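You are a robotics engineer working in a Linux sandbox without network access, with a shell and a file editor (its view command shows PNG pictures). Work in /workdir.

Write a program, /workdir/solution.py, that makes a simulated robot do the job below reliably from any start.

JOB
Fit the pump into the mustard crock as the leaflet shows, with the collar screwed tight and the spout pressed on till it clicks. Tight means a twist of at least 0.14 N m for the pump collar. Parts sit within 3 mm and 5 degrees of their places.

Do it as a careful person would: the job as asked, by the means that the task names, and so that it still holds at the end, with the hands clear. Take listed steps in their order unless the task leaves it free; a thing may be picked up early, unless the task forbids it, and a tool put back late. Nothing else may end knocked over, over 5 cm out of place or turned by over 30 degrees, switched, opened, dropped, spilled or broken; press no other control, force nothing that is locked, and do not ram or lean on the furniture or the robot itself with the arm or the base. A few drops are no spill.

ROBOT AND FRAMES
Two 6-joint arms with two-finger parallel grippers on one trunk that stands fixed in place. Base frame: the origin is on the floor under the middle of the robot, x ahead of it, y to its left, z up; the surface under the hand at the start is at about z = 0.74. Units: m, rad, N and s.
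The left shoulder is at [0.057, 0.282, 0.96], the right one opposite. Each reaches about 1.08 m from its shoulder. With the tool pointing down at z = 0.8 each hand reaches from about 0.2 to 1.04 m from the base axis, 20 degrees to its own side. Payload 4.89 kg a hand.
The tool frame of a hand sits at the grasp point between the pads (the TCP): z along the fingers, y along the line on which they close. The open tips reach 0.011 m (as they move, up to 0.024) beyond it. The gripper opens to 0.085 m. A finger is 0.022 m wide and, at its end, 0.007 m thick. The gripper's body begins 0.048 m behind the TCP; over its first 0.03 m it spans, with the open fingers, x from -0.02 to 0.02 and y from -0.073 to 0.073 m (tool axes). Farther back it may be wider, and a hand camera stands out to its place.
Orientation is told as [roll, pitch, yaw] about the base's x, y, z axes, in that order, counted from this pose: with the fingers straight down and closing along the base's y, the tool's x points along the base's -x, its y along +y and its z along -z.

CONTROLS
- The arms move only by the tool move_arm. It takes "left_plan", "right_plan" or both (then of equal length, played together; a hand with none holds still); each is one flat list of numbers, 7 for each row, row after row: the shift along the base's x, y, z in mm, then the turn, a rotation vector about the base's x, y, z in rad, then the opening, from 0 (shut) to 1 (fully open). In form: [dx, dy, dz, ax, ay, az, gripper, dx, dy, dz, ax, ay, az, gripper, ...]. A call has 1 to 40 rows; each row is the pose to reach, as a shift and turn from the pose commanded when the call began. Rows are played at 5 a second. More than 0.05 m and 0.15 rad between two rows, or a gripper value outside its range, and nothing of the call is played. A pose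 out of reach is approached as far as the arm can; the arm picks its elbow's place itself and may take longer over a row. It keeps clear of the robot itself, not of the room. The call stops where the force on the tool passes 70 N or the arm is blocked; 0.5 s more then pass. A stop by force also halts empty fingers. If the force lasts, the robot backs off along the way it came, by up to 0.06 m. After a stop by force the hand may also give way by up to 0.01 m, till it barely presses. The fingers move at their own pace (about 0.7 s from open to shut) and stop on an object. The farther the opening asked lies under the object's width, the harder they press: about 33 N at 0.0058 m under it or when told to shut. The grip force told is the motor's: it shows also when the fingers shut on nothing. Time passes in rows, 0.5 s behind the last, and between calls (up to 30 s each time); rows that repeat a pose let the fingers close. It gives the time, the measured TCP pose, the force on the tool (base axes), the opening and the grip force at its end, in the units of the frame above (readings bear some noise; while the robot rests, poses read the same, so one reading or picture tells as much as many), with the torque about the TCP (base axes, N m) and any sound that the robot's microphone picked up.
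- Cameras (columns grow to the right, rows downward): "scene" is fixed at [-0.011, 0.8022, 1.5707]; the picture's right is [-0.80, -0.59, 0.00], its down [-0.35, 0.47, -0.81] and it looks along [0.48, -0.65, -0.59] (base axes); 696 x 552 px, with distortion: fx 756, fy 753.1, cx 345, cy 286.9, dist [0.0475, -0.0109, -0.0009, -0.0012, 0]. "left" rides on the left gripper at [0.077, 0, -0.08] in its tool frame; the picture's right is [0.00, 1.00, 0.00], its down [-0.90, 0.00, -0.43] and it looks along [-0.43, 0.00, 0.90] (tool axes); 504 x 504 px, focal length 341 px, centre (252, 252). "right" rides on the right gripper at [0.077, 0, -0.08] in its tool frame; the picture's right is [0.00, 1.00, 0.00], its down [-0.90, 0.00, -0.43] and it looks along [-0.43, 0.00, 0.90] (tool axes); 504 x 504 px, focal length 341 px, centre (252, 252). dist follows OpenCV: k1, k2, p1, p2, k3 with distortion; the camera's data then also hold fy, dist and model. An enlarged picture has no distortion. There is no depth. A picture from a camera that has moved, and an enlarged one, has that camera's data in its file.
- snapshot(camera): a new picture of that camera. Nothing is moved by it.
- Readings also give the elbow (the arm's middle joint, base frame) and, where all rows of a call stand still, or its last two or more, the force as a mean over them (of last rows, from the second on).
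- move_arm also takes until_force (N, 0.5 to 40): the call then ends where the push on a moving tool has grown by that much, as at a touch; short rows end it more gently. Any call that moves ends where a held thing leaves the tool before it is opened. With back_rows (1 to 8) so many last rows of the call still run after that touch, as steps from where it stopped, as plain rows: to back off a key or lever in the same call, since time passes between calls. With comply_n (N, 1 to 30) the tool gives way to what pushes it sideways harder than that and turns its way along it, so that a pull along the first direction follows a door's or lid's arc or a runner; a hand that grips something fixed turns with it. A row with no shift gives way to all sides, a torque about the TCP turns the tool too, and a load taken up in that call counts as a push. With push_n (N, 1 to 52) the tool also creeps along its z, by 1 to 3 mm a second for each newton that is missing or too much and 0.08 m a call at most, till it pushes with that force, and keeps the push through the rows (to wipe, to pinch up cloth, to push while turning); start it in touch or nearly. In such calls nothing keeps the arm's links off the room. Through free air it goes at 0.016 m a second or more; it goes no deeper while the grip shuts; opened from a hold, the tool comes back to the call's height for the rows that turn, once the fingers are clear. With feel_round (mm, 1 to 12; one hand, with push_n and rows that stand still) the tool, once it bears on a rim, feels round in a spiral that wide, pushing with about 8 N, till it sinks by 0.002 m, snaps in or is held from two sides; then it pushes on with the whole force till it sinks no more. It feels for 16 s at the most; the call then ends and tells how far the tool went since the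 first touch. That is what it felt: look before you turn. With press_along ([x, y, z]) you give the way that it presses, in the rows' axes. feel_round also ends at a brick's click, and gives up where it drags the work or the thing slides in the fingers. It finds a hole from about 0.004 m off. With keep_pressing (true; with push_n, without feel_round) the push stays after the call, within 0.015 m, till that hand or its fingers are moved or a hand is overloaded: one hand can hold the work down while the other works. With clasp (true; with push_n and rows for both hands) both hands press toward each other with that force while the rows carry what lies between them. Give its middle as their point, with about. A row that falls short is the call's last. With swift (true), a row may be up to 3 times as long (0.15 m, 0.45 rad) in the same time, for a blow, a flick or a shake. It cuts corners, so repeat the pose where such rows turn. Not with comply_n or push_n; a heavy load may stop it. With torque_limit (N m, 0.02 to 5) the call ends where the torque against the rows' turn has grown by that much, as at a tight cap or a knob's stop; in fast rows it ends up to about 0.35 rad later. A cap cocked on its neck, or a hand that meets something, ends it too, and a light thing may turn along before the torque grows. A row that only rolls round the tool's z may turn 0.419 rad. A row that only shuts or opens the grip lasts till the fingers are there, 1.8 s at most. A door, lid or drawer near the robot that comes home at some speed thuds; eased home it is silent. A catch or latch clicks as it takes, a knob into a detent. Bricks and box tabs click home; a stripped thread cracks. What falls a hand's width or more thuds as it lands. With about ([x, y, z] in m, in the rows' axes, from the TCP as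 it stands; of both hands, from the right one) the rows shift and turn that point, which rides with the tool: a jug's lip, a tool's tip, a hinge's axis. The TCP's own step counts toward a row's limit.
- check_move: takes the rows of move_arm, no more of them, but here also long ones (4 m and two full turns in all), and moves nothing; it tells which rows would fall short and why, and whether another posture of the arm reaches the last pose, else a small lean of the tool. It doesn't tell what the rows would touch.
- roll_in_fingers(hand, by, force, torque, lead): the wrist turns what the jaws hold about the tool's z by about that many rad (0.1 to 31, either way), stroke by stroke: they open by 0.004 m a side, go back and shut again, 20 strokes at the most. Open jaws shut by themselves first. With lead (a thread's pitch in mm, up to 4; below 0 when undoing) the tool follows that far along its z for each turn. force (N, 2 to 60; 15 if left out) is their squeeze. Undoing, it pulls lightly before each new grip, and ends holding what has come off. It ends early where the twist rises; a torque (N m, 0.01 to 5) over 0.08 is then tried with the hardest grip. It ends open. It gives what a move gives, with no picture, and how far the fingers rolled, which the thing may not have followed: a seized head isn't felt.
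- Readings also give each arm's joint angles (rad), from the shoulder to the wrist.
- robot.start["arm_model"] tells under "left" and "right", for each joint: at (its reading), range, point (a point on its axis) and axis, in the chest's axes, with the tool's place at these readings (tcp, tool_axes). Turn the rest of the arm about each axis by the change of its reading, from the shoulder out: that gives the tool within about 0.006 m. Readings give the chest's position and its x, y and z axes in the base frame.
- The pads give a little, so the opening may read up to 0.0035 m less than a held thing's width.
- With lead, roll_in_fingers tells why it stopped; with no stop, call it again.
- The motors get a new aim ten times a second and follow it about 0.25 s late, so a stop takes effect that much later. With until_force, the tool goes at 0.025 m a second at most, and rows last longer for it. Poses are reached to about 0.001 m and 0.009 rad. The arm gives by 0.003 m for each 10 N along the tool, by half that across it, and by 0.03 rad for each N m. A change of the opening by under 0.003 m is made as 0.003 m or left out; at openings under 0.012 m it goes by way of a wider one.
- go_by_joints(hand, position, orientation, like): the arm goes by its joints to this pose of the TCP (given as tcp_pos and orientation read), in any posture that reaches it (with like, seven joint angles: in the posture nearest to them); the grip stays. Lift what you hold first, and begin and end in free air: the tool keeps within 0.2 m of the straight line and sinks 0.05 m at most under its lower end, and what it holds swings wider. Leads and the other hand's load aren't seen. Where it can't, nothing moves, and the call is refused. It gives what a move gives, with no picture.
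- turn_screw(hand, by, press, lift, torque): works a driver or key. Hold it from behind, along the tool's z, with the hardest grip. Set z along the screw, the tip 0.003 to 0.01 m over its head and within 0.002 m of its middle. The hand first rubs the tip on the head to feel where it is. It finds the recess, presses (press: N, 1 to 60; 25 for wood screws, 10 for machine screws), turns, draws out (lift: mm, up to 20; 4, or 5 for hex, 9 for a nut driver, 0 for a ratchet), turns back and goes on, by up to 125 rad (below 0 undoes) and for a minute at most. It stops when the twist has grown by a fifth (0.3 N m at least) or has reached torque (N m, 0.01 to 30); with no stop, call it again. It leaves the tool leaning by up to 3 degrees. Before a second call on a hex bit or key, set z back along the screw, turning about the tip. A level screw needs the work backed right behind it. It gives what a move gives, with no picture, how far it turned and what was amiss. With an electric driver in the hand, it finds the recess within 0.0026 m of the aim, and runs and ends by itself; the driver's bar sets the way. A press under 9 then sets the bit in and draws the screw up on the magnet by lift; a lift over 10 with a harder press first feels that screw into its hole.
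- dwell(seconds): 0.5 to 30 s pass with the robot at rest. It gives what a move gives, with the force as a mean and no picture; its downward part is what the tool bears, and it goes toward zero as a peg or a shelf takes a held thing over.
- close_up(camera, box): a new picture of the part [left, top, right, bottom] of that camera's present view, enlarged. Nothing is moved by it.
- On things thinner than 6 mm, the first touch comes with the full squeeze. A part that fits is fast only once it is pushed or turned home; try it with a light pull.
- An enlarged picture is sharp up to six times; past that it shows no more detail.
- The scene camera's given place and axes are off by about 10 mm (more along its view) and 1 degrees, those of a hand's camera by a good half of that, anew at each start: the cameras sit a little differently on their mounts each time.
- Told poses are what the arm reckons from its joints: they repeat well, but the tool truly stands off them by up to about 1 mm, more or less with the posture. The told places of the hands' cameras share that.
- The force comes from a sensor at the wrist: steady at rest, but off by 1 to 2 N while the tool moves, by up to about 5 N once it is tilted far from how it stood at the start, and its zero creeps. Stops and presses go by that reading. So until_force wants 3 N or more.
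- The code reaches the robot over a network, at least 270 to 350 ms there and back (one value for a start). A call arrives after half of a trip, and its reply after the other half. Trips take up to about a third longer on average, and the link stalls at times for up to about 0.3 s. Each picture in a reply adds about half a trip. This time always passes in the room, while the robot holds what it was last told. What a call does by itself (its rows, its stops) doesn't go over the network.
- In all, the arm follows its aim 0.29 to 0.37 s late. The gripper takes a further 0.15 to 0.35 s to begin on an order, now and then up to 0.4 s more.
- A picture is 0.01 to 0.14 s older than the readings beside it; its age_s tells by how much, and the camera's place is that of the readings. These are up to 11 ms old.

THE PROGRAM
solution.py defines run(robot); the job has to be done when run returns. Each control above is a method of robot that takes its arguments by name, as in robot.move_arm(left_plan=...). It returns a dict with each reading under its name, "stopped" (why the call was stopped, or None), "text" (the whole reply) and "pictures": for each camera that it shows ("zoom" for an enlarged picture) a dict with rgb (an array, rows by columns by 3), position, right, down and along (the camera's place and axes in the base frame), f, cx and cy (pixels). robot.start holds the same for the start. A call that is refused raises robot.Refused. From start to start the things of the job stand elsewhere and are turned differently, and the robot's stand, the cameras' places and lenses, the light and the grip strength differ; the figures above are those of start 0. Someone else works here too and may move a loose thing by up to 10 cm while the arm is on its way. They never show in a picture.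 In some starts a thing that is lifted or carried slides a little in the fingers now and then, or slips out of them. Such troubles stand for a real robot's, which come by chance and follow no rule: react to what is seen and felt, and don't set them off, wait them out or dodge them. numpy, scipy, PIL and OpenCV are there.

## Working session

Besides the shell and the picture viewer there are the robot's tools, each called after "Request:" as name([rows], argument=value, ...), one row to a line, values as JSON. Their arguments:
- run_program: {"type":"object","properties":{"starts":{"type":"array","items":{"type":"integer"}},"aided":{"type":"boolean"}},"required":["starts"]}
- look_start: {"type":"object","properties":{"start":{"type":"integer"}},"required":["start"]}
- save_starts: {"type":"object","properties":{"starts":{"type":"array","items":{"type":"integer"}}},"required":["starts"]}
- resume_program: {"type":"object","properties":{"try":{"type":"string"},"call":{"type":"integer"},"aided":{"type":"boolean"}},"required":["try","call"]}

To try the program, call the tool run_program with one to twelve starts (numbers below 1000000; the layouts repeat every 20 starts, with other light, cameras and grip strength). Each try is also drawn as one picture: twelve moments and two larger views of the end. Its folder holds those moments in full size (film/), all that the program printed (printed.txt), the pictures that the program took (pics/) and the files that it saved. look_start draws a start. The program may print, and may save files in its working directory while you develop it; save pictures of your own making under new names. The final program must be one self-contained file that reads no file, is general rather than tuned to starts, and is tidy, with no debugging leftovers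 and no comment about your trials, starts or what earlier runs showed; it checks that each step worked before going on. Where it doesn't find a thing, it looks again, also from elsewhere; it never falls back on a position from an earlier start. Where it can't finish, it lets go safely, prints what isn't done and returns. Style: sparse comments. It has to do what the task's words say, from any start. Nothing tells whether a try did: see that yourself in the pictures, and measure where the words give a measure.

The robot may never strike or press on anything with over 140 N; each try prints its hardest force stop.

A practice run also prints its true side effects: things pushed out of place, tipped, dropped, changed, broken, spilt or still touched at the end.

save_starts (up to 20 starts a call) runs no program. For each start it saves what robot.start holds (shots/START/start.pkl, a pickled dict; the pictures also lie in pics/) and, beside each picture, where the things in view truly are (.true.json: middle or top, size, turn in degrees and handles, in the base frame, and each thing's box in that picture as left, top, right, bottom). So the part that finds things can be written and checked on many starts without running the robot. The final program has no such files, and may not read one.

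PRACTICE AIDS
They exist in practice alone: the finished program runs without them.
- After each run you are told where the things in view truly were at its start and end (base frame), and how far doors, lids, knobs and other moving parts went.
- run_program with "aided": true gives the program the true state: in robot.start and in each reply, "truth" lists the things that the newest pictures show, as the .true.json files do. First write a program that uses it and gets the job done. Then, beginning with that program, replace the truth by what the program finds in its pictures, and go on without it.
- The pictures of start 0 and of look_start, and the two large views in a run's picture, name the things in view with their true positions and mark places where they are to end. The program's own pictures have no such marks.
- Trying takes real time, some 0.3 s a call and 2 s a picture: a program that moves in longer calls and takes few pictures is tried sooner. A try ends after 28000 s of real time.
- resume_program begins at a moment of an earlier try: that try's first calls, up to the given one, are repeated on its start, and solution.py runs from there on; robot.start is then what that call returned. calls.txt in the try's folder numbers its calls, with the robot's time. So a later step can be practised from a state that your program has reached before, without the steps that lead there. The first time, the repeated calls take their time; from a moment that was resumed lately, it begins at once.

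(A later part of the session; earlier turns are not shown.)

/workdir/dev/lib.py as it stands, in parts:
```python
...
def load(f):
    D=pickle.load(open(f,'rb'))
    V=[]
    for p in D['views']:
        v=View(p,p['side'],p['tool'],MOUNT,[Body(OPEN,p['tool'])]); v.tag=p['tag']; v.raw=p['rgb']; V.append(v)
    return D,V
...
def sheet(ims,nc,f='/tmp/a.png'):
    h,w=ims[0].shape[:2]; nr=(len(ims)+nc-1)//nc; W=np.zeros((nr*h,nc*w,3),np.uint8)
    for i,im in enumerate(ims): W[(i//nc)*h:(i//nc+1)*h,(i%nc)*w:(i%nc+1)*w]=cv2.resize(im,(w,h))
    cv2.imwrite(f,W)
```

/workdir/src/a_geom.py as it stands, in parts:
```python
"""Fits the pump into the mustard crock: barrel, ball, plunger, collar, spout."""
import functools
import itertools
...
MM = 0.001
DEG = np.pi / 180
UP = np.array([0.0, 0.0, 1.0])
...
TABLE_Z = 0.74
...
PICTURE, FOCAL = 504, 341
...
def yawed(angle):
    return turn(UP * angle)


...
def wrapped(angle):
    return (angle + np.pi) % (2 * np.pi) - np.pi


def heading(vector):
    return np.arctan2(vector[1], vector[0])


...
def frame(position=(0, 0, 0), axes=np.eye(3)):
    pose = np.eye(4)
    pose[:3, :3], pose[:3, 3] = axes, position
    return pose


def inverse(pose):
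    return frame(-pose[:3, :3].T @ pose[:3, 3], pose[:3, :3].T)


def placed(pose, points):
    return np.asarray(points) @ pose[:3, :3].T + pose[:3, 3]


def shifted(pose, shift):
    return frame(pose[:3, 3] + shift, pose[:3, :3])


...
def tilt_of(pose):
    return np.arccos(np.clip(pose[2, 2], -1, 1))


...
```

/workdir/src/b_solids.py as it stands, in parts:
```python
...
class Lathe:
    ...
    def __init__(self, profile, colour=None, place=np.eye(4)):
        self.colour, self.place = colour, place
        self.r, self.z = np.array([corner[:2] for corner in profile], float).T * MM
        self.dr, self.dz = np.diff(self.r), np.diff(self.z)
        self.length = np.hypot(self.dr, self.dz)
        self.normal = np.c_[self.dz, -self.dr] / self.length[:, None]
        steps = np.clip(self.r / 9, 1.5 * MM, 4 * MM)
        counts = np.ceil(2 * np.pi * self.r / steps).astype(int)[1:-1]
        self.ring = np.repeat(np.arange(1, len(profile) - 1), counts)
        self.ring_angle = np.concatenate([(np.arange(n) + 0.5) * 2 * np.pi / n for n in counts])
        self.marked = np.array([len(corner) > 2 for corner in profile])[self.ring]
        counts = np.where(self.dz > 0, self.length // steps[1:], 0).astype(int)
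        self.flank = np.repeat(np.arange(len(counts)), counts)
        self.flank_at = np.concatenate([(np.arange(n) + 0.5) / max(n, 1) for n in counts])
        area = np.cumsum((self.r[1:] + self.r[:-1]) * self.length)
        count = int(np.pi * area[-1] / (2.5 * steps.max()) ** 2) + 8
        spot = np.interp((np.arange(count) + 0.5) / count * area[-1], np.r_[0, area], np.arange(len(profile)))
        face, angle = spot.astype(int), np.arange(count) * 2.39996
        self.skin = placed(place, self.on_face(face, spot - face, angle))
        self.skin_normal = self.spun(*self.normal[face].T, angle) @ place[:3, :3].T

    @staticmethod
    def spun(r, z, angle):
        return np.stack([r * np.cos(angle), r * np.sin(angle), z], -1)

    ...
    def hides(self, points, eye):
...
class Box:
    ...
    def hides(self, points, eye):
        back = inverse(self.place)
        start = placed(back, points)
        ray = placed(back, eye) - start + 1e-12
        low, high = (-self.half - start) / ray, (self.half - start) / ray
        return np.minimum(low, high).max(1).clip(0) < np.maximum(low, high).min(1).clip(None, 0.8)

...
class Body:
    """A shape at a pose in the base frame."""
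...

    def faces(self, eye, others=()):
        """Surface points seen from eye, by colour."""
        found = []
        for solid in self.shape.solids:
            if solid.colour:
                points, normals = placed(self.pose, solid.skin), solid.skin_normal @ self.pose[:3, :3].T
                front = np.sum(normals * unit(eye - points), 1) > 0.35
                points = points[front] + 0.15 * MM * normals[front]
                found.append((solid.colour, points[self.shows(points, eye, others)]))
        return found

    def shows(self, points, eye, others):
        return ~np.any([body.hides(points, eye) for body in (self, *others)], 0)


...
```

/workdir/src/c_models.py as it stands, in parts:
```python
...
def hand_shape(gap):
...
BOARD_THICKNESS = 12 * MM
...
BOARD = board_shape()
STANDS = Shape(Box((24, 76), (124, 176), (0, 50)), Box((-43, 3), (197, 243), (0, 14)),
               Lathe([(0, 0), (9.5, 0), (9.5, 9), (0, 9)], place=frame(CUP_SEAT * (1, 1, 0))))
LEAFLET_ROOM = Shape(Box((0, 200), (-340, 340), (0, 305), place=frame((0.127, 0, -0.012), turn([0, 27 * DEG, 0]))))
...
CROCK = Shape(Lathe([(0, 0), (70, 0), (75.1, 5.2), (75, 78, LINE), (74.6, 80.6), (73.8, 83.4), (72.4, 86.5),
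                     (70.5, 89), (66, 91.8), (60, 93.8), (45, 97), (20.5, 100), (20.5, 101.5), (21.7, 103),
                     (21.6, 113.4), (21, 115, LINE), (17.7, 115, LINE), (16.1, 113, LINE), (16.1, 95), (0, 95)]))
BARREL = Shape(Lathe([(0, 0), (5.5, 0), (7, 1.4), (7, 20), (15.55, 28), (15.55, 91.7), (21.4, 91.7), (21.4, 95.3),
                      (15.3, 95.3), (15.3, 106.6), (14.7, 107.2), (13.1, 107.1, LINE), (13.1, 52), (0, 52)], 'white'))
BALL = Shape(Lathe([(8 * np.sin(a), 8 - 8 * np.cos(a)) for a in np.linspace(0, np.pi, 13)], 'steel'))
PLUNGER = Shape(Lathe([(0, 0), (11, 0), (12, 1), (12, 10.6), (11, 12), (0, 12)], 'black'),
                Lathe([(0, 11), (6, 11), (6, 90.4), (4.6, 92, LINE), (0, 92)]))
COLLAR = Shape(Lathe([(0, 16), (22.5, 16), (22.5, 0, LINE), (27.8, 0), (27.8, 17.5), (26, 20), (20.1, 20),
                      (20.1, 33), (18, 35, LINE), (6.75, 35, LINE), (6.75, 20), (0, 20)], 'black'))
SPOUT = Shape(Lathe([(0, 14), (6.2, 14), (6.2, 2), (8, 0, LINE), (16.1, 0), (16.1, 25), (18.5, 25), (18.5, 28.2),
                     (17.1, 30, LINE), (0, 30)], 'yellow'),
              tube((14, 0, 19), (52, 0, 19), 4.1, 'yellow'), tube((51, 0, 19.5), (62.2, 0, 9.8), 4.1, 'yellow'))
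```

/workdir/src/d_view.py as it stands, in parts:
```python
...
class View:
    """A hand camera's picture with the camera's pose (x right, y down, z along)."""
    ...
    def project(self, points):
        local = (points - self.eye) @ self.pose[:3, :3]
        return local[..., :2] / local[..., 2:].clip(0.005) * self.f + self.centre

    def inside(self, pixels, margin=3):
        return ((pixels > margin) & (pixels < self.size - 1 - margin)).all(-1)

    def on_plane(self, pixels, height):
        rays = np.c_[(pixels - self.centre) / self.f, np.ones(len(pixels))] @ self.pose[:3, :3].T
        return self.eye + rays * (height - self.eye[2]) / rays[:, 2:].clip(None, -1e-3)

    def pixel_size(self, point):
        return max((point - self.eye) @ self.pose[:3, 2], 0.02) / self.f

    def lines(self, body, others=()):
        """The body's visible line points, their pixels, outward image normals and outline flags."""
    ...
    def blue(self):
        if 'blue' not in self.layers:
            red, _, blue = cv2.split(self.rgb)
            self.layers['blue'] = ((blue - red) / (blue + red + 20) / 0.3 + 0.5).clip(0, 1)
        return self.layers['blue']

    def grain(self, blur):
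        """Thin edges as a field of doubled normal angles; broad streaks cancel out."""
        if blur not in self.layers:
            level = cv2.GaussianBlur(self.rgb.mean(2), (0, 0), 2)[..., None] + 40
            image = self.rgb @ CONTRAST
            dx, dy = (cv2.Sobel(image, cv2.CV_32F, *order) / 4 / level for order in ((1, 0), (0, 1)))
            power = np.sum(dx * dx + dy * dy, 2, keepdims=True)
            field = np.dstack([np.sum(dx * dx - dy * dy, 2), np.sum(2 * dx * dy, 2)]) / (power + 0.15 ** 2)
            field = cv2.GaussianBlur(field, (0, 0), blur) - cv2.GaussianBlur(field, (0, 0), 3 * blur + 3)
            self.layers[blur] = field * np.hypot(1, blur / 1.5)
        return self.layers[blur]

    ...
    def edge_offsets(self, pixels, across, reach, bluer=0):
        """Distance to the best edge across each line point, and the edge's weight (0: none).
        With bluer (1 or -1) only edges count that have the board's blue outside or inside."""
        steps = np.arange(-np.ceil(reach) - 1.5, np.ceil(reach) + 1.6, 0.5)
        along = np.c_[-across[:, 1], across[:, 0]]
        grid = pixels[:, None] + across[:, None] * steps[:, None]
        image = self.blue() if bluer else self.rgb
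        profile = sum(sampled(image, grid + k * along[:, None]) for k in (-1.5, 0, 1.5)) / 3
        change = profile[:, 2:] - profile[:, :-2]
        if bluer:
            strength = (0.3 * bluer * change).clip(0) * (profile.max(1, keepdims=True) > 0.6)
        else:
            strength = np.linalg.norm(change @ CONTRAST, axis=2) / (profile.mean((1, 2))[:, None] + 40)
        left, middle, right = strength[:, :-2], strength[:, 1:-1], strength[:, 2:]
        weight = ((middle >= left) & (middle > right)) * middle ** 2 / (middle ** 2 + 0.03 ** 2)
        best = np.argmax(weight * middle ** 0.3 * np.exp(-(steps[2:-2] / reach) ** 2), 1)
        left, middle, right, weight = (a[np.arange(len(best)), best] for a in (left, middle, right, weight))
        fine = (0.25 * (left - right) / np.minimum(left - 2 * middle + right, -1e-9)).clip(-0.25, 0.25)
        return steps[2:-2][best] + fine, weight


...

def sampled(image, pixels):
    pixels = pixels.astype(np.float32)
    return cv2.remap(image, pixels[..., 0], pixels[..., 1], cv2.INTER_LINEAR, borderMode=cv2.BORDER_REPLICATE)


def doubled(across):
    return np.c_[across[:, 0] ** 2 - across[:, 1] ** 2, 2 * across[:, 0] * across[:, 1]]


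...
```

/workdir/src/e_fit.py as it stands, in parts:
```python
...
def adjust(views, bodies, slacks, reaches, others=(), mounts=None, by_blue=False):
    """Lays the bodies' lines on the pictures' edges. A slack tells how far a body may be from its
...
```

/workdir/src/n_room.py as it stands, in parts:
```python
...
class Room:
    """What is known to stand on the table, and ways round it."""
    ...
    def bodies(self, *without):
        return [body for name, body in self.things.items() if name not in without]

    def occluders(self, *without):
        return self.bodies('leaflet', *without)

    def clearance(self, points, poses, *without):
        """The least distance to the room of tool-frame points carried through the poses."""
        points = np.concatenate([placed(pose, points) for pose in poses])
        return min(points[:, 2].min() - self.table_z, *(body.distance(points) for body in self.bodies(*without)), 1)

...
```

Request:
run_program(starts=[2,5,7,10,11,13,14,15,17,18], aided=true)

```text
start 2: the program ran to its end; ended at 71 s after 49 calls; force stops 0; side effects: none; picture: runs/013_start2/film.png
truly, at the start (base frame, m): pump barrel middle [0.623, 0.262, 0.793], turned 62.0 degrees; valve ball middle [0.532, 0.125, 0.767], turned -90.0 degrees; pump plunger middle [0.483, 0.165, 0.798], turned -34.0 degrees; pump collar middle [0.643, -0.266, 0.769], turned -114.0 degrees; pump spout middle [0.539, -0.207, 0.767], turned 163.0 degrees; mustard crock middle [0.592, -0.015, 0.809], turned -90.0 degrees; blue prep board middle [0.592, -0.015, 0.771], turned -90.0 degrees; mustard pump leaflet middle [0.84, 0.032, 0.873], turned -86.0 degrees
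truly, at the end (base frame, m): pump barrel middle [0.623, 0.262, 0.793], turned 62.0 degrees; valve ball middle [0.532, 0.125, 0.767], turned -90.0 degrees; pump plunger middle [0.483, 0.165, 0.798], turned -34.0 degrees; pump collar middle [0.643, -0.266, 0.769], turned -114.0 degrees; pump spout middle [0.539, -0.207, 0.767], turned 163.0 degrees; mustard crock middle [0.592, -0.015, 0.809], turned -90.0 degrees; blue prep board middle [0.592, -0.015, 0.771], turned -90.0 degrees; mustard pump leaflet middle [0.84, 0.032, 0.873], turned -86.0 degrees
14 [-0.17  0.02  0.57]
1719.1 [ 90.2 453.1] [ 0.05 -0.02 -0.05]

start 5: the program ran to its end; ended at 71 s after 49 calls; force stops 0; side effects: none; picture: runs/013_start5/film.png
truly, at the start (base frame, m): pump barrel middle [0.646, 0.226, 0.793], turned 161.0 degrees; valve ball middle [0.582, 0.075, 0.767], turned -90.0 degrees; pump plunger middle [0.46, -0.087, 0.749], turned -93.0 degrees; pump collar middle [0.698, -0.194, 0.769], turned -109.0 degrees; pump spout middle [0.561, -0.201, 0.767], turned -179.0 degrees; mustard crock middle [0.642, -0.065, 0.809], turned -90.0 degrees; mustard pump leaflet middle [0.893, -0.107, 0.873], turned -86.0 degrees
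truly, at the end (base frame, m): pump barrel middle [0.646, 0.226, 0.793], turned 161.0 degrees; valve ball middle [0.582, 0.075, 0.767], turned -90.0 degrees; pump plunger middle [0.46, -0.087, 0.749], turned -93.0 degrees; pump collar middle [0.698, -0.194, 0.769], turned -109.0 degrees; pump spout middle [0.561, -0.201, 0.767], turned -179.0 degrees; mustard crock middle [0.642, -0.065, 0.809], turned -90.0 degrees; blue prep board middle [0.642, -0.065, 0.771], turned -90.0 degrees
14 [-0.07  0.28  0.68]
1719.1 [110.4 427.9] [ 0.03 -0.    0.01]

start 7: the program ran to its end; ended at 72 s after 49 calls; force stops 0; side effects: none; picture: runs/013_start7/film.png
truly, at the start (base frame, m): pump barrel middle [0.682, 0.208, 0.805], turned -180.0 degrees; valve ball middle [0.532, 0.125, 0.767], turned -90.0 degrees; pump plunger middle [0.407, 0.046, 0.749], turned 70.0 degrees; pump collar middle [0.628, -0.174, 0.769], turned 175.0 degrees; pump spout middle [0.495, -0.222, 0.767], turned -119.0 degrees; mustard crock middle [0.592, -0.015, 0.809], turned -90.0 degrees; blue prep board middle [0.592, -0.015, 0.771], turned -90.0 degrees
truly, at the end (base frame, m): pump barrel middle [0.682, 0.208, 0.805], turned -180.0 degrees; valve ball middle [0.532, 0.125, 0.767], turned -90.0 degrees; pump plunger middle [0.407, 0.046, 0.749], turned 70.0 degrees; pump collar middle [0.628, -0.174, 0.769], turned 175.0 degrees; pump spout middle [0.495, -0.222, 0.767], turned -119.0 degrees; mustard crock middle [0.592, -0.015, 0.809], turned -90.0 degrees; blue prep board middle [0.592, -0.015, 0.771], turned -90.0 degrees
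14 [0.13 1.24 0.1 ]
1719.1 [ 65.  468.2] [-0.03  0.12  0.01]

start 10: the program ran to its end; ended at 68 s after 49 calls; force stops 0; side effects: none; picture: runs/013_start10/film.png
truly, at the start (base frame, m): pump barrel middle [0.67, 0.278, 0.805], turned -176.0 degrees; valve ball middle [0.582, 0.175, 0.767], turned -90.0 degrees; pump plunger middle [0.53, 0.209, 0.798], turned -1.0 degrees; pump collar middle [0.738, -0.16, 0.769], turned -13.0 degrees; pump spout middle [0.586, -0.154, 0.767], turned -151.0 degrees; mustard crock middle [0.642, 0.035, 0.809], turned -90.0 degrees; mustard pump leaflet middle [0.897, 0.082, 0.873], turned -91.0 degrees; blue prep board middle [0.642, 0.035, 0.771], turned -90.0 degrees
truly, at the end (base frame, m): pump barrel middle [0.67, 0.278, 0.805], turned -176.0 degrees; valve ball middle [0.582, 0.175, 0.767], turned -90.0 degrees; pump plunger middle [0.53, 0.209, 0.798], turned -1.0 degrees; pump collar middle [0.738, -0.16, 0.769], turned -13.0 degrees; pump spout middle [0.586, -0.154, 0.767], turned -151.0 degrees; mustard crock middle [0.642, 0.035, 0.809], turned -90.0 degrees; blue prep board middle [0.642, 0.035, 0.771], turned -90.0 degrees; mustard pump leaflet middle [0.897, 0.082, 0.873], turned -91.0 degrees
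14 [0.2  0.05 0.79]
1719.1 [ 95.3 443. ] [-0.02  0.01 -0.04]

start 11: the program ran to its end; ended at 71 s after 49 calls; force stops 0; side effects: none; picture: runs/013_start11/film.png
truly, at the start (base frame, m): pump barrel middle [0.646, 0.193, 0.805], turned -131.0 degrees; valve ball middle [0.532, 0.075, 0.767], turned -90.0 degrees; pump plunger middle [0.513, 0.153, 0.798], turned -96.0 degrees; pump collar middle [0.684, -0.267, 0.769], turned 84.0 degrees; pump spout middle [0.43, -0.001, 0.752], turned -96.0 degrees; mustard crock middle [0.592, -0.065, 0.809], turned -90.0 degrees; blue prep board middle [0.592, -0.065, 0.771], turned -90.0 degrees
truly, at the end (base frame, m): pump barrel middle [0.646, 0.193, 0.805], turned -131.0 degrees; valve ball middle [0.532, 0.075, 0.767], turned -90.0 degrees; pump plunger middle [0.513, 0.153, 0.798], turned -96.0 degrees; pump collar middle [0.684, -0.267, 0.769], turned 84.0 degrees; pump spout middle [0.43, -0.001, 0.752], turned -96.0 degrees; mustard crock middle [0.592, -0.065, 0.809], turned -90.0 degrees; blue prep board middle [0.592, -0.065, 0.771], turned -90.0 degrees
14 [-0.05  0.46  0.02]
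1719.1 [ 95.3 448.1] [ 0.08  0.08 -0.02]

start 13: the program ran to its end; ended at 68 s after 49 calls; force stops 0; side effects: none; picture: runs/013_start13/film.png
truly, at the start (base frame, m): pump barrel middle [0.617, 0.177, 0.805], turned -46.0 degrees; valve ball middle [0.532, 0.125, 0.767], turned -90.0 degrees; pump plunger middle [0.542, 0.251, 0.798], turned 167.0 degrees; pump collar middle [0.624, -0.184, 0.769], turned -22.0 degrees; pump spout middle [0.492, -0.175, 0.767], turned -146.0 degrees; mustard crock middle [0.592, -0.015, 0.809], turned -90.0 degrees; blue prep board middle [0.592, -0.015, 0.771], turned -90.0 degrees
truly, at the end (base frame, m): pump barrel middle [0.617, 0.177, 0.805], turned -46.0 degrees; valve ball middle [0.532, 0.125, 0.767], turned -90.0 degrees; pump plunger middle [0.542, 0.251, 0.798], turned 167.0 degrees; pump collar middle [0.624, -0.184, 0.769], turned -22.0 degrees; pump spout middle [0.492, -0.175, 0.767], turned -146.0 degrees; mustard crock middle [0.592, -0.015, 0.809], turned -90.0 degrees; blue prep board middle [0.592, -0.015, 0.771], turned -90.0 degrees; mustard pump leaflet middle [0.849, 0.107, 0.873], turned -85.0 degrees
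14 [-0.03  0.35  0.48]
1719.1 [ 70.1 443. ] [0.   0.06 0.04]

start 14: the program ran to its end; ended at 67 s after 49 calls; force stops 0; side effects: none; picture: runs/013_start14/film.png
truly, at the start (base frame, m): pump barrel middle [0.684, 0.22, 0.793], turned -38.0 degrees; valve ball middle [0.582, 0.075, 0.767], turned -90.0 degrees; pump plunger middle [0.526, -0.157, 0.798], turned 31.0 degrees; pump collar middle [0.689, -0.313, 0.769], turned 180.0 degrees; pump spout middle [0.589, -0.301, 0.767], turned 102.0 degrees; mustard crock middle [0.642, -0.065, 0.809], turned -90.0 degrees; blue prep board middle [0.642, -0.065, 0.771], turned -90.0 degrees
truly, at the end (base frame, m): pump barrel middle [0.684, 0.22, 0.793], turned -38.0 degrees; valve ball middle [0.582, 0.075, 0.767], turned -90.0 degrees; pump plunger middle [0.526, -0.157, 0.798], turned 31.0 degrees; pump collar middle [0.689, -0.313, 0.769], turned 180.0 degrees; pump spout middle [0.589, -0.301, 0.767], turned 102.0 degrees; mustard crock middle [0.642, -0.065, 0.809], turned -90.0 degrees; blue prep board middle [0.642, -0.065, 0.771], turned -90.0 degrees
14 [0.08 0.09 0.02]
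1719.1 [ 65.  448.1] [ 0.11  0.   -0.05]

start 15: the program ran to its end; ended at 66 s after 49 calls; force stops 0; side effects: none; picture: runs/013_start15/film.png
truly, at the start (base frame, m): pump barrel middle [0.75, 0.176, 0.805], turned 93.0 degrees; valve ball middle [0.582, 0.175, 0.767], turned -90.0 degrees; pump plunger middle [0.587, 0.26, 0.798], turned -172.0 degrees; pump collar middle [0.71, -0.14, 0.769], turned -54.0 degrees; pump spout middle [0.605, -0.247, 0.767], turned 12.0 degrees; mustard crock middle [0.642, 0.035, 0.809], turned -90.0 degrees; blue prep board middle [0.642, 0.035, 0.771], turned -90.0 degrees; mustard pump leaflet middle [0.903, 0.052, 0.873], turned -88.0 degrees
truly, at the end (base frame, m): pump barrel middle [0.75, 0.176, 0.805], turned 93.0 degrees; valve ball middle [0.582, 0.175, 0.767], turned -90.0 degrees; pump plunger middle [0.587, 0.26, 0.798], turned -172.0 degrees; pump collar middle [0.71, -0.14, 0.769], turned -54.0 degrees; pump spout middle [0.605, -0.247, 0.767], turned 12.0 degrees; mustard crock middle [0.642, 0.035, 0.809], turned -90.0 degrees; blue prep board middle [0.642, 0.035, 0.771], turned -90.0 degrees; mustard pump leaflet middle [0.903, 0.052, 0.873], turned -88.0 degrees
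14 [-0.2  -0.54 -0.13]
1719.1 [ 80.1 468.2] [ 0.02  0.05 -0.07]

start 17: the program ran to its end; ended at 70 s after 49 calls; force stops 0; side effects: none; picture: runs/013_start17/film.png
truly, at the start (base frame, m): pump barrel middle [0.626, 0.157, 0.805], turned -122.0 degrees; valve ball middle [0.532, 0.075, 0.767], turned -90.0 degrees; pump plunger middle [0.479, 0.049, 0.798], turned 166.0 degrees; pump collar middle [0.579, -0.253, 0.769], turned -26.0 degrees; pump spout middle [0.437, -0.058, 0.752], turned -110.0 degrees; mustard crock middle [0.592, -0.065, 0.809], turned -90.0 degrees; blue prep board middle [0.592, -0.065, 0.771], turned -90.0 degrees; mustard pump leaflet middle [0.864, -0.063, 0.873], turned -87.0 degrees
truly, at the end (base frame, m): pump barrel middle [0.626, 0.157, 0.805], turned -122.0 degrees; valve ball middle [0.532, 0.075, 0.767], turned -90.0 degrees; pump plunger middle [0.479, 0.049, 0.798], turned 166.0 degrees; pump collar middle [0.579, -0.253, 0.769], turned -26.0 degrees; pump spout middle [0.437, -0.058, 0.752], turned -110.0 degrees; mustard crock middle [0.592, -0.065, 0.809], turned -90.0 degrees; blue prep board middle [0.592, -0.065, 0.771], turned -90.0 degrees
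14 [ 0.17 -0.42  1.07]
1719.1 [ 60.  417.8] [-0.01  0.2  -0.08]

start 18: the program ran to its end; ended at 66 s after 49 calls; force stops 0; side effects: none; picture: runs/013_start18/film.png
truly, at the start (base frame, m): pump barrel middle [0.707, 0.273, 0.805], turned -132.0 degrees; valve ball middle [0.582, 0.175, 0.767], turned -90.0 degrees; pump plunger middle [0.618, 0.169, 0.798], turned -102.0 degrees; pump collar middle [0.653, -0.223, 0.769], turned -123.0 degrees; pump spout middle [0.557, -0.204, 0.767], turned 177.0 degrees; mustard crock middle [0.642, 0.035, 0.809], turned -90.0 degrees; blue prep board middle [0.642, 0.035, 0.771], turned -90.0 degrees
truly, at the end (base frame, m): pump barrel middle [0.707, 0.273, 0.805], turned -132.0 degrees; valve ball middle [0.582, 0.175, 0.767], turned -90.0 degrees; pump plunger middle [0.618, 0.169, 0.798], turned -102.0 degrees; pump collar middle [0.653, -0.223, 0.769], turned -123.0 degrees; pump spout middle [0.557, -0.204, 0.767], turned 177.0 degrees; mustard crock middle [0.642, 0.035, 0.809], turned -90.0 degrees; blue prep board middle [0.642, 0.035, 0.771], turned -90.0 degrees; mustard pump leaflet middle [0.902, 0.153, 0.873], turned -93.0 degrees
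14 [ 0.04 -0.26  0.07]
1719.1 [100.3 453.1] [ 0.04  0.05 -0.1 ]
```

```bash
cd /workdir && cat >> dev/lib.py <<'E'
np.set_printoptions(precision=2,suppress=True,linewidth=200)
SH={'pump barrel':BARREL,'valve ball':BALL,'pump plunger':PLUNGER,'pump collar':COLLAR,'pump spout':SPOUT}
def load2(f):
    D=pickle.load(open(f,'rb')); V=[]
    for p in D['views']:
        v=View(p,p['side'],p['tool'],D['mounts'][p['side']],[Body(hand_shape(round(g,3)),t) for g,t in p['hands']]); v.raw=p['rgb']
        if 'pose' in p: v.pose=p['pose']
        V.append(v)
    room=Room(None); room.things={n:Body({'board':BOARD,'stands':STANDS,'crock':CROCK,'leaflet':LEAFLET_ROOM}[n],p) for n,p in D['things'].items()}
    room.table_z=room.things['crock'].pose[2,3]-0.012
    return D,V,room
def truebody(t):
    sh=SH[t['name']]; y=(t['yaw']-90)*DEG; P=np.array([*t['centre'][:2],t['foot_top_z'][0]])
    if sh is SPOUT: P-=0.0235*np.array([np.cos(y),np.sin(y),0])
    return Body(sh,frame(P,yawed(y)))
SETS=sorted(glob.glob('/workdir/runs/01[23]_start*/data.pkl'))
E
cat > dev/t2.py <<'E'
exec(open('/workdir/dev/lib.py').read())
ims=[]
for f in SETS:
    D,V,room=load2(f); im=np.full((400,800,3),128,np.uint8)
    bs={n:truebody(t) for n,t in D['truth'].items() if n in SH and not t['tilt']}
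    for v in V:
        rgb=v.rgb+4; m=v.blue()>0.65; ref=np.median(rgb[m],0); lev=np.median(rgb.mean(2))
        def plot(c,col):
            c=c+4; u=np.log(c[:,0]/c[:,1])-np.log(ref[0]/ref[1]); w=np.log(c[:,2]/c[:,1])-np.log(ref[2]/ref[1]); L=np.log(c.mean(1)/lev)
            im[np.clip(100-w*140,0,399).astype(int),np.clip(60+u*280,0,399).astype(int)]=col
            im[np.clip(120-L*110,0,399).astype(int),np.clip(700+w*140,400,799).astype(int)]=col
        o=room.occluders()+list(bs.values()); c=room.things['board'].pose[:3,3]
        P=c+np.c_[np.random.uniform(-.3,-.13,300),np.random.uniform(-.4,.4,300),np.full(300,-.011)]
        for P,col in ((P,(0,70,150)),(c+np.c_[np.random.uniform(-.11,.11,300),np.random.uniform(-.26,.26,300),np.full(300,.001)],(255,100,0))):
            P=P[o[0].shows(P,v.eye,o+v.hands)]; px=v.project(P); px=px[v.inside(px)]
            if len(px): plot(sampled(v.rgb,px[None])[0],col)
        for n,b in bs.items():
            for colr,P in b.faces(v.eye,[x for x in o if x is not b]+v.hands):
                px=v.project(P); px=px[v.inside(px)]
                if len(px) and colr!='steel': plot(sampled(v.rgb,px[None])[0],{'white':(255,255,255),'black':(0,0,0),'yellow':(0,255,255)}[colr])
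    ims.append(cv2.resize(im,(640,320),interpolation=cv2.INTER_AREA))
sheet(ims,3)
E
python3 dev/t2.py
```

```text
(no output)
```

View /tmp/a.png

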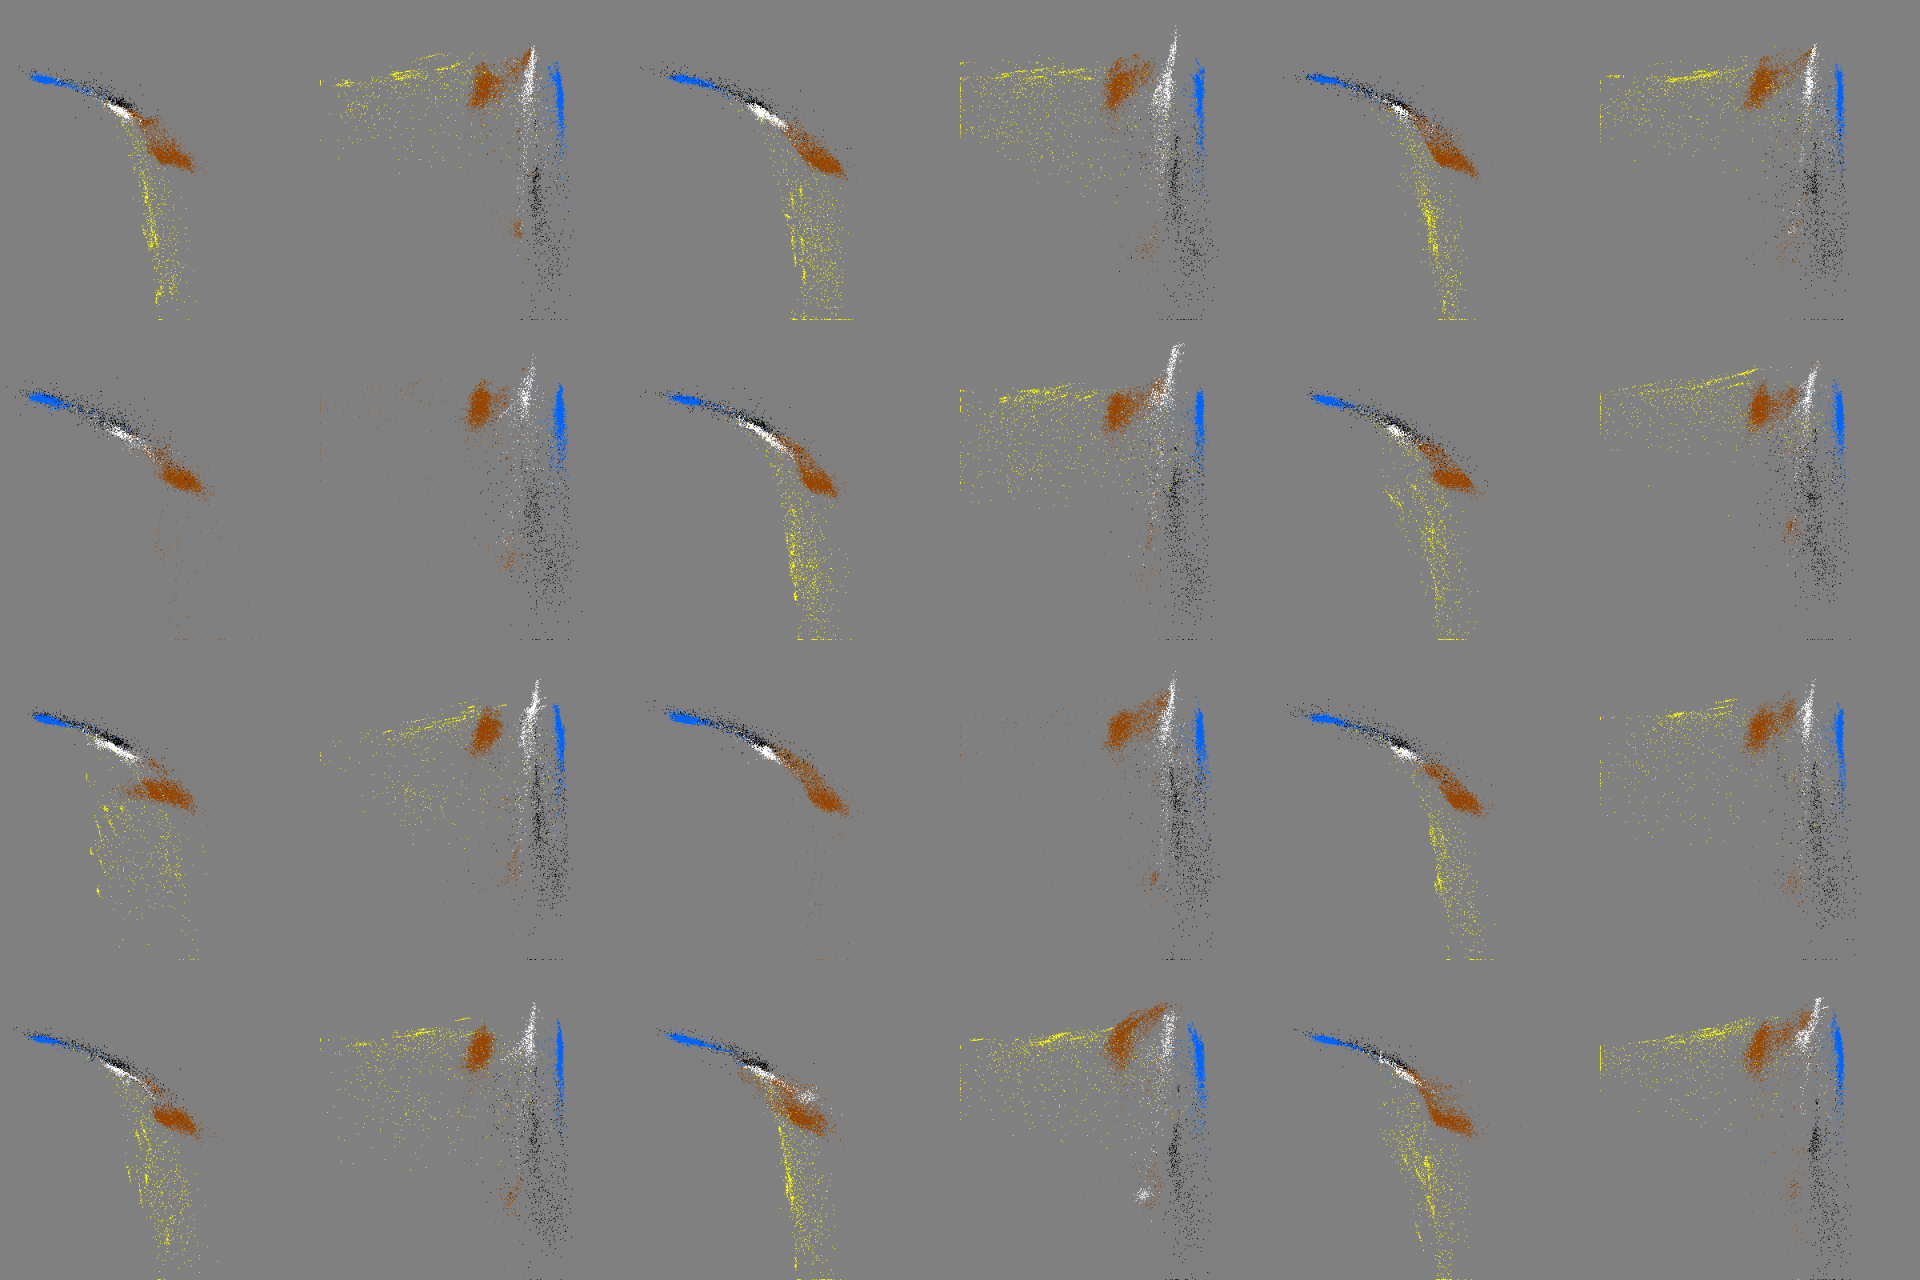

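```bash
cd /workdir && python3 - <<'E'
s=open('src/d_view.py').read()
i=s.index("    def grain(self")
s=s[:i]+'''    def colour(self, name):
        """How much each pixel looks like that stuff, from 0 to 1."""
        if name not in self.layers:
            red, green, blue = cv2.split(np.log(self.rgb + 4))
            light = np.log(self.rgb.mean(2) + 4)
            light -= np.percentile(light, 75)
            if name == 'white':
                found = ramp(red - blue, -0.3, -0.1) * ramp(red - blue, 0.6, 0.35) * ramp(light, -1.1, -0.6)
            elif name == 'black':
                found = ramp(light, -0.4, -0.9) * ramp(red - blue, 0.8, 0.5)
            elif name == 'yellow':
                found = ramp(green - blue - 1.7 * (red - green), 0.15, 0.5)
            else:
                found = ramp(self.sparkle(light), 0.02, 0.1)
            self.layers[name] = found.astype(np.float32)
        return self.layers[name]

    def sparkle(self, light):
        """Contrast in all directions at once, as the room's mirror image in the ball has it."""
        scale = 1.1 * MM / self.pixel_size(self.on_plane(self.size[None] / 2, TABLE_Z + 0.03)[0])
        scale = float(np.clip(scale, 1, 12))
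        dy, dx = np.gradient(cv2.GaussianBlur(np.exp(light.clip(None, 0.5)), (0, 0), 0.5 * scale) * scale)
        xx, yy, xy = (cv2.GaussianBlur(product, (0, 0), 2.5 * scale) for product in (dx * dx, dy * dy, dx * dy))
        return np.sqrt(((xx + yy) / 2 - np.hypot((xx - yy) / 2, xy)).clip(0))

    def free_of(self, bodies):
        """Mask of the pixels that neither the bodies nor the hands cover."""
        free = np.ones(PICTURE // 4 * PICTURE // 4, bool)
        for body in (*bodies, *self.hands):
            if body not in self.layers:
                pixels = np.argwhere(np.ones((PICTURE // 4,) * 2))[:, ::-1] * 4 + 1.5
                self.layers[body] = body.hides(self.on_plane(pixels, TABLE_Z), self.eye)
            free &= ~self.layers[body]
        free = cv2.erode(free.reshape(PICTURE // 4, -1).astype(np.float32), np.ones((2, 2)))
        return cv2.resize(free, (PICTURE, PICTURE))

'''+s[i:]
s=s.replace('''def sampled(image, pixels):
    pixels = pixels.astype(np.float32)
    return cv2.remap(image, pixels[..., 0], pixels[..., 1], cv2.INTER_LINEAR, borderMode=cv2.BORDER_REPLICATE)
''','''def ramp(value, zero, one):
    return ((value - zero) / (one - zero)).clip(0, 1)


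def sampled(image, pixels):
    """The image at a two-dimensional array of pixels; zero outside of it."""
    return cv2.remap(image, pixels.astype(np.float32), None, cv2.INTER_LINEAR)
''')
s=s.replace("profile = sum(sampled(image, grid + k * along[:, None]) for k in (-1.5, 0, 1.5)) / 3","profile = sum(sampled(image, (grid + k * along[:, None]).clip(0, PICTURE - 1)) for k in (-1.5, 0, 1.5)) / 3")
open('src/d_view.py','w').write(s)
s=open('src/e_fit.py').read()
s+='''

def edge_share(views, body, others):
    """The share of the body's visible lines that lie on edges in the pictures."""
    found = total = 0
    for view in views:
        _, pixels, across, _ = view.lines(body, others)
        if len(pixels) >= 4:
            reach = 1.2 + 0.5 * MM / view.pixel_size(body.middle)
            offset, weight = view.edge_offsets(pixels, across, 2 * reach)
            found, total = found + np.sum(weight * (np.abs(offset) < reach)), total + len(pixels)
    return found / (total + 5)


def colour_share(views, colour, points, others):
    """How well each of a two-dimensional array of points has the colour in the pictures that show it."""
    found = total = 0
    for view in views:
        free = view.free_of(others)
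        both = sampled(np.dstack([free * view.colour(colour), free]), view.project(points))
        found, total = found + both[..., 0], total + both[..., 1]
    return found / (total + 0.3)
'''
open('src/e_fit.py','w').write(s)
s=open('src/b_solids.py').read()
i=s.index("    def faces(self"); j=s.index("    def shows(self")
s=s[:i]+s[j:]
s=s.replace("        self.skin_normal = self.spun(*self.normal[face].T, angle) @ place[:3, :3].T\n","")
open('src/b_solids.py','w').write(s)
E
cat > src/f_find.py <<'E'


# ---------------------------------------------------------------- finding the parts

class Part:
    """A loose part. Rests are the (roll, pitch) in degrees in which it may lie about; grips are
    its poses in the tool's frame, each with the width that the jaws close on."""

    def __init__(self, name, shape, rests, grips, round=True):
        self.name, self.shape, self.grips, self.round = name, shape, grips, round
        coloured = [solid for solid in shape.solids if solid.colour]
        self.colour = coloured[0].colour
        points = np.concatenate([solid.skin for solid in coloured])
        self.spots = points[::len(points) // 40 + 1]
        self.rests = []
        for roll, pitch in rests:
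            yaws = [0] if round and pitch % 180 == 0 else np.arange(0, 360, 7.5)
            self.rests += [Rotation.from_euler('xyz', (roll, pitch, yaw), degrees=True).as_matrix() for yaw in yaws]


def square_grid(reach, step):
    ticks = np.arange(-reach, reach + step / 2, step)
    return np.array([(x, y, 0) for x in ticks for y in ticks])


def likely_places(part, views, room, count=4):
    """Where the pictures agree best on the part's colour."""
    board = room.things['board'].pose
    grid = np.stack(np.meshgrid(np.arange(-0.36, 0.2, 0.004), np.arange(-0.46, 0.46, 0.004), [0]), -1)[:, :, 0]
    grid = placed(board, grid) * (1, 1, 0)
    size = np.ptp(part.spots, axis=0)
    heights = room.table_z + np.arange(0.006, size.max() + BOARD_THICKNESS, 0.008 + size.max() / 20)
    score = sum(colour_share(views, part.colour, grid + UP * z, room.blockers(part.name)) ** 3 for z in heights)
    score = cv2.GaussianBlur(score, (0, 0), size.min() / 0.016)
    score *= 1 - 0.8 * (placed(inverse(board), grid)[..., 0] > 0.14)
    peaks = (score == ndimage.maximum_filter(score, 9)) & (score > 0.05)
    return grid[peaks][np.argsort(-score[peaks])[:count]]


def poses_at(part, place, views, room):
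    """The resting poses near the place that suit the pictures best."""
    others = room.occluders(part.name)
    levels = room.table_z + np.array([0, BOARD_THICKNESS])
    poses = [frame(place - (axes @ part.spots.mean(0)) * (1, 1, 0) + UP * (level - (part.shape.skin @ axes[2]).min()), axes)
             for axes in part.rests for level in levels]
    shifts = square_grid(0.012, 0.004)
    points = np.array([placed(pose, part.spots) for pose in poses])[:, None] + shifts[:, None]
    shares = colour_share(views, part.colour, points.reshape(len(poses), -1, 3), room.blockers(part.name))
    shares = shares.reshape(points.shape[:3]).mean(2)
    ranked, nudges = [], square_grid(0.004, 0.002)
    for k in np.argsort(-shares.max(1))[:100 if part.shape is PLUNGER else 24]:
        body = Body(part.shape, shifted(poses[k], shifts[shares[k].argmax()]))
        score, count = np.zeros(len(nudges)), 5
        for view in views:
            points, _, across, _ = view.lines(body, others)
            if len(points):
                score += np.sum(sampled(view.grain(1.5), view.project(points + nudges[:, None])) * doubled(across), (1, 2))
                count += len(points)
        ranked.append((score.max() / count + 0.5 * shares[k].max(), shifted(body.pose, nudges[score.argmax()])))
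    return [pose for _, pose in sorted(ranked, key=lambda pair: -pair[0])[:3]]


def slack_of(part, pose, shift, height, tilt, yaw=0.0):
    spin = [tilt, tilt, max(yaw, tilt)] if part.shape is not BALL else [1e-4] * 3
    return np.r_[np.array([shift, shift, height]) * MM, np.array(spin) * DEG]


def match(part, body, views, room):
    """How surely the pictures show the part there, from 0 to 1."""
    colour = colour_share(views, part.colour, placed(body.pose, part.spots * 0.8 + part.spots.mean(0) * 0.2)[None], room.blockers(part.name)).mean()
    match.last = edge_share(views, body, room.occluders(part.name)), colour
    return np.sqrt(match.last[0] * colour)


def find(part, views, room):
    """The part as the pictures show it, or None."""
    others, best, best_match = room.occluders(part.name), None, 0
    for place in likely_places(part, views, room):
        spot = place + UP * (room.table_z + 0.02)
        near = [view for view in views if view.inside(view.project(spot), 10)
                and room.things['crock'].shows(spot[None], view.eye, view.hands)[0]]
        near = sorted(near, key=lambda view: view.pixel_size(spot))[:6]
        if len(near) < 2:
            continue
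        for pose in poses_at(part, place, near, room):
            body = fitted(near, Body(part.shape, pose), slack_of(part, pose, 5, 3, 6), (5, 4, 3, 2.5, 2, 1.5), others)
            value = match(part, body, near, room)
            find.log.append((round(value, 2), *np.round(match.last, 2), *np.round(body.middle[:2], 3), round(tilt_of(body.pose) / DEG)))
            if value > best_match:
                best, best_match = body, value
        if best_match > 0.75:
            break
    return best, best_match


def fitted(views, body, slack, reaches, others):
    """Fits one body and leaves the views' poses as they are."""
    return adjust([copy.copy(view) for view in views], [body], [slack], reaches, others)[0]


PARTS = {part.name: part for part in (
    Part('barrel', BARREL, [(0, 0), (0, 85), (0, 180)], []),
    Part('spout', SPOUT, [(0, 0), (180, 0), (86, 10), (-86, 10), (40, 5), (-40, 5), (0, 30), (0, -30)], [], round=False),
    Part('collar', COLLAR, [(0, 0), (0, 90), (0, 180), (0, 20)], []),
    Part('plunger', PLUNGER, [(0, 0), (0, 94), (0, 180)], []),
    Part('ball', BALL, [(0, 0)], []))}
E
sed -i 's/^import functools/import copy\nimport functools/' src/a_geom.py
python3 - <<'E'
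s=open('/workdir/src/n_room.py').read()
s=s.replace('''    def clearance(''','''    def blockers(self, *without):
        return self.bodies('leaflet', 'board', *without)

    def clearance(''')
open('/workdir/src/n_room.py','w').write(s)
E
cat > dev/tf.py <<'E'
exec(open('/workdir/dev/lib.py').read())
ims=[]
for f in SETS[int(sys.argv[1])::2]:
    D,V,room=load2(f); o=f.split('/')[-2][9:]
    for n,p in PARTS.items():
        t0=time.time(); find.log=[]; b,m=find(p,V,room); t=[t for k,t in D['truth'].items() if n in k][0]
        if b is None: o+=f' | {n} NONE'; continue
        room.things[n]=b
        tb=truebody(t); e=(b.pose[:3,3]-tb.pose[:3,3])/MM
        wrong=[l[0] for l in find.log if np.hypot(l[3]-b.middle[0],l[4]-b.middle[1])>0.03]
        o+=f" | {n[:3]} {m:.2f}/{max(wrong,default=0):.2f} "+(f"{np.round(e,1)} t{tilt_of(b.pose)/DEG:.1f}" if not t['tilt'] else f"LY t{tilt_of(b.pose)/DEG:.0f}/{t['tilt']}")+(f" y{wrapped(heading(b.pose[:3,0])-heading(tb.pose[:3,0]))/DEG:.1f}" if n=='spout' and not t['tilt'] else '')+f" {time.time()-t0:.0f}s"
    print(o,flush=True)
E
export OMP_NUM_THREADS=1 OPENBLAS_NUM_THREADS=1; python3 dev/tf.py 0 > /tmp/o0 2>&1 & python3 dev/tf.py 1; wait; cat /tmp/o0
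```

```text
3 | bar 0.85/0.00 [-0.3  0.6  0.7] t0.2 2s | spo 0.89/0.00 [-0.9  0.   1.1] t0.5 y-0.3 1s | col 0.69/0.35 [-4.6  0.9 -1.4] t26.2 2s | plu 0.82/0.65 [-0.4  0.6 -0. ] t0.2 2s | bal 0.29/0.21 [-315.4 -596.6   -3.3] t0.0 0s
11 | bar 0.86/0.00 [-0.3  1.2 -0.1] t0.3 1s | spo 0.91/0.00 LY t86/86 1s | col 0.72/0.55 [-2.4  2.9 -1.7] t20.5 2s | plu 0.88/0.60 [-0.5  0.8 -0.2] t0.0 2s | bal 0.30/0.24 [-291.5 -346.4   -4.9] t0.0 0s
14 | bar 0.89/0.00 [-0.4  0.6 -0.7] t0.1 2s | spo 0.88/0.00 [-0.2 -0.6  1.6] t0.3 y-0.1 2s | col 0.68/0.45 [ 1.   0.2 20.1] t176.9 2s | plu 0.83/0.00 [-0.3 -0.4  0.2] t0.3 2s | bal 0.19/0.00 [-1.2  1.4 -8.2] t0.0 0s
17 | bar 0.88/0.00 [ 0.3 -0.   1.5] t0.1 2s | spo 0.84/0.00 LY t87/86 1s | col 0.68/0.61 [-4.6  0.8 -1.1] t26.8 2s | plu 0.83/0.72 [-0.1  0.   0.7] t0.1 2s | bal 0.16/0.00 [ -7.9  12.6 -17.5] t0.0 0s
2 | bar 0.85/0.58 [0.1 0.5 0.4] t0.1 2s | spo 0.88/0.00 [-0.7 -0.   1.7] t0.4 y0.1 2s | col 0.75/0.00 [ 1.1 -1.  19.8] t174.0 1s | plu 0.88/0.73 [-0.4  0.6  0.3] t0.0 2s | bal 0.26/0.00 [204.7 105.1 -18.9] t0.0 0s
7 | bar 0.88/0.00 [-0.2  1.7  0.2] t0.0 2s | spo 0.89/0.00 [-0.6  1.1  0.6] t0.4 y-0.1 1s | col 0.71/0.54 [ 0.5  6.  -2. ] t25.8 2s | plu 0.55/0.52 LY t79/94 4s | bal 0.40/0.00 [-85.8 -72.  -14.8] t0.0 0s
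1 | bar 0.84/0.00 [0.1 0.9 0.8] t0.1 2s | spo 0.89/0.00 [-0.5 -0.4  2.2] t0.1 y0.1 1s | col 0.69/0.49 [-3.7  2.6 -1. ] t23.5 2s | plu 0.73/0.57 LY t94/94 5s | bal 0.04/0.00 [-85.4  27.  -17.6] t0.0 0s
10 | bar 0.87/0.00 [0.2 0.4 0.9] t0.1 1s | spo 0.90/0.00 [-0.4  0.4  2. ] t0.3 y0.4 1s | col 0.69/0.46 [-3.4 -0.7 -1.2] t21.6 2s | plu 0.85/0.73 [-0.2  0.4  0.6] t0.1 2s | bal 0.16/0.00 [-53.5  48.8 -19.4] t0.0 0s
13 | bar 0.85/0.00 [0.  0.9 1. ] t0.1 2s | spo 0.89/0.00 [-0.9  0.4  1.5] t0.6 y-0.3 2s | col 0.70/0.42 [ 0.5  4.2 -1.8] t23.1 1s | plu 0.84/0.65 [0.1 1.1 0.2] t0.1 2s | bal 0.06/0.00 [ 0.2 -0.3 -4.7] t0.0 0s
15 | bar 0.82/0.00 [ 0.4 -0.2 -0. ] t0.1 2s | spo 0.87/0.00 [-0.7 -1.6  0.9] t0.9 y0.1 1s | col 0.68/0.36 [ 0.7 -1.7 19.5] t173.7 3s | plu 0.85/0.50 [-0.   0.4 -0.2] t0.1 2s | ball NONE
18 | bar 0.89/0.00 [0.3 0.2 0.4] t0.1 2s | spo 0.88/0.00 [-0.2 -0.3  0.8] t0.2 y-0.3 2s | col 0.68/0.57 [ 0.4 -0.  20.5] t173.1 2s | plu 0.86/0.00 [ 0.1  0.1 -0.2] t0.1 2s | ball NONE
5 | bar 0.83/0.48 [-0.7  0.7  0.6] t0.0 2s | spo 0.89/0.00 [-0.7  0.4  1.9] t0.4 y0.0 1s | col 0.77/0.00 [ 1.3 -0.1 19.3] t171.0 1s | plu 0.50/0.46 LY t78/94 6s | bal 0.39/0.00 [ -82.5 -159.6  -15.7] t0.0 0s
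```

```bash
cd /workdir && cat > dev/t2.py <<'E'
exec(open('/workdir/dev/lib.py').read())
ims=[]
for f,ks in (('013_start7',(0,2,5)),('013_start15',(0,8))):
    D,V,room=load2(f'runs/{f}/data.pkl')
    for k in ks:
        v=V[k]; ims.append(v.raw[::-1,::-1,::-1])
        g=lambda a:(np.dstack(a)*255).clip(0,255).astype(np.uint8)[::-1,::-1]
        ims.append(g([v.colour('white'),v.colour('yellow'),v.colour('black')]))
        light=np.log(v.rgb.mean(2)+4); light-=np.percentile(light,75)
        ims.append(g([v.sparkle(light)*12]*2+[v.free_of(room.blockers())*0.3]))
sheet([cv2.resize(i,(380,380),interpolation=cv2.INTER_AREA) for i in ims],5 if 0 else 3)
a=cv2.imread('/tmp/a.png'); cv2.imwrite('/tmp/a.png',np.hstack([a[:1140],np.vstack([a[1140:],0*a[:380]])])[:,:2280])
E
python3 dev/t2.py
```

```text
(no output)
```

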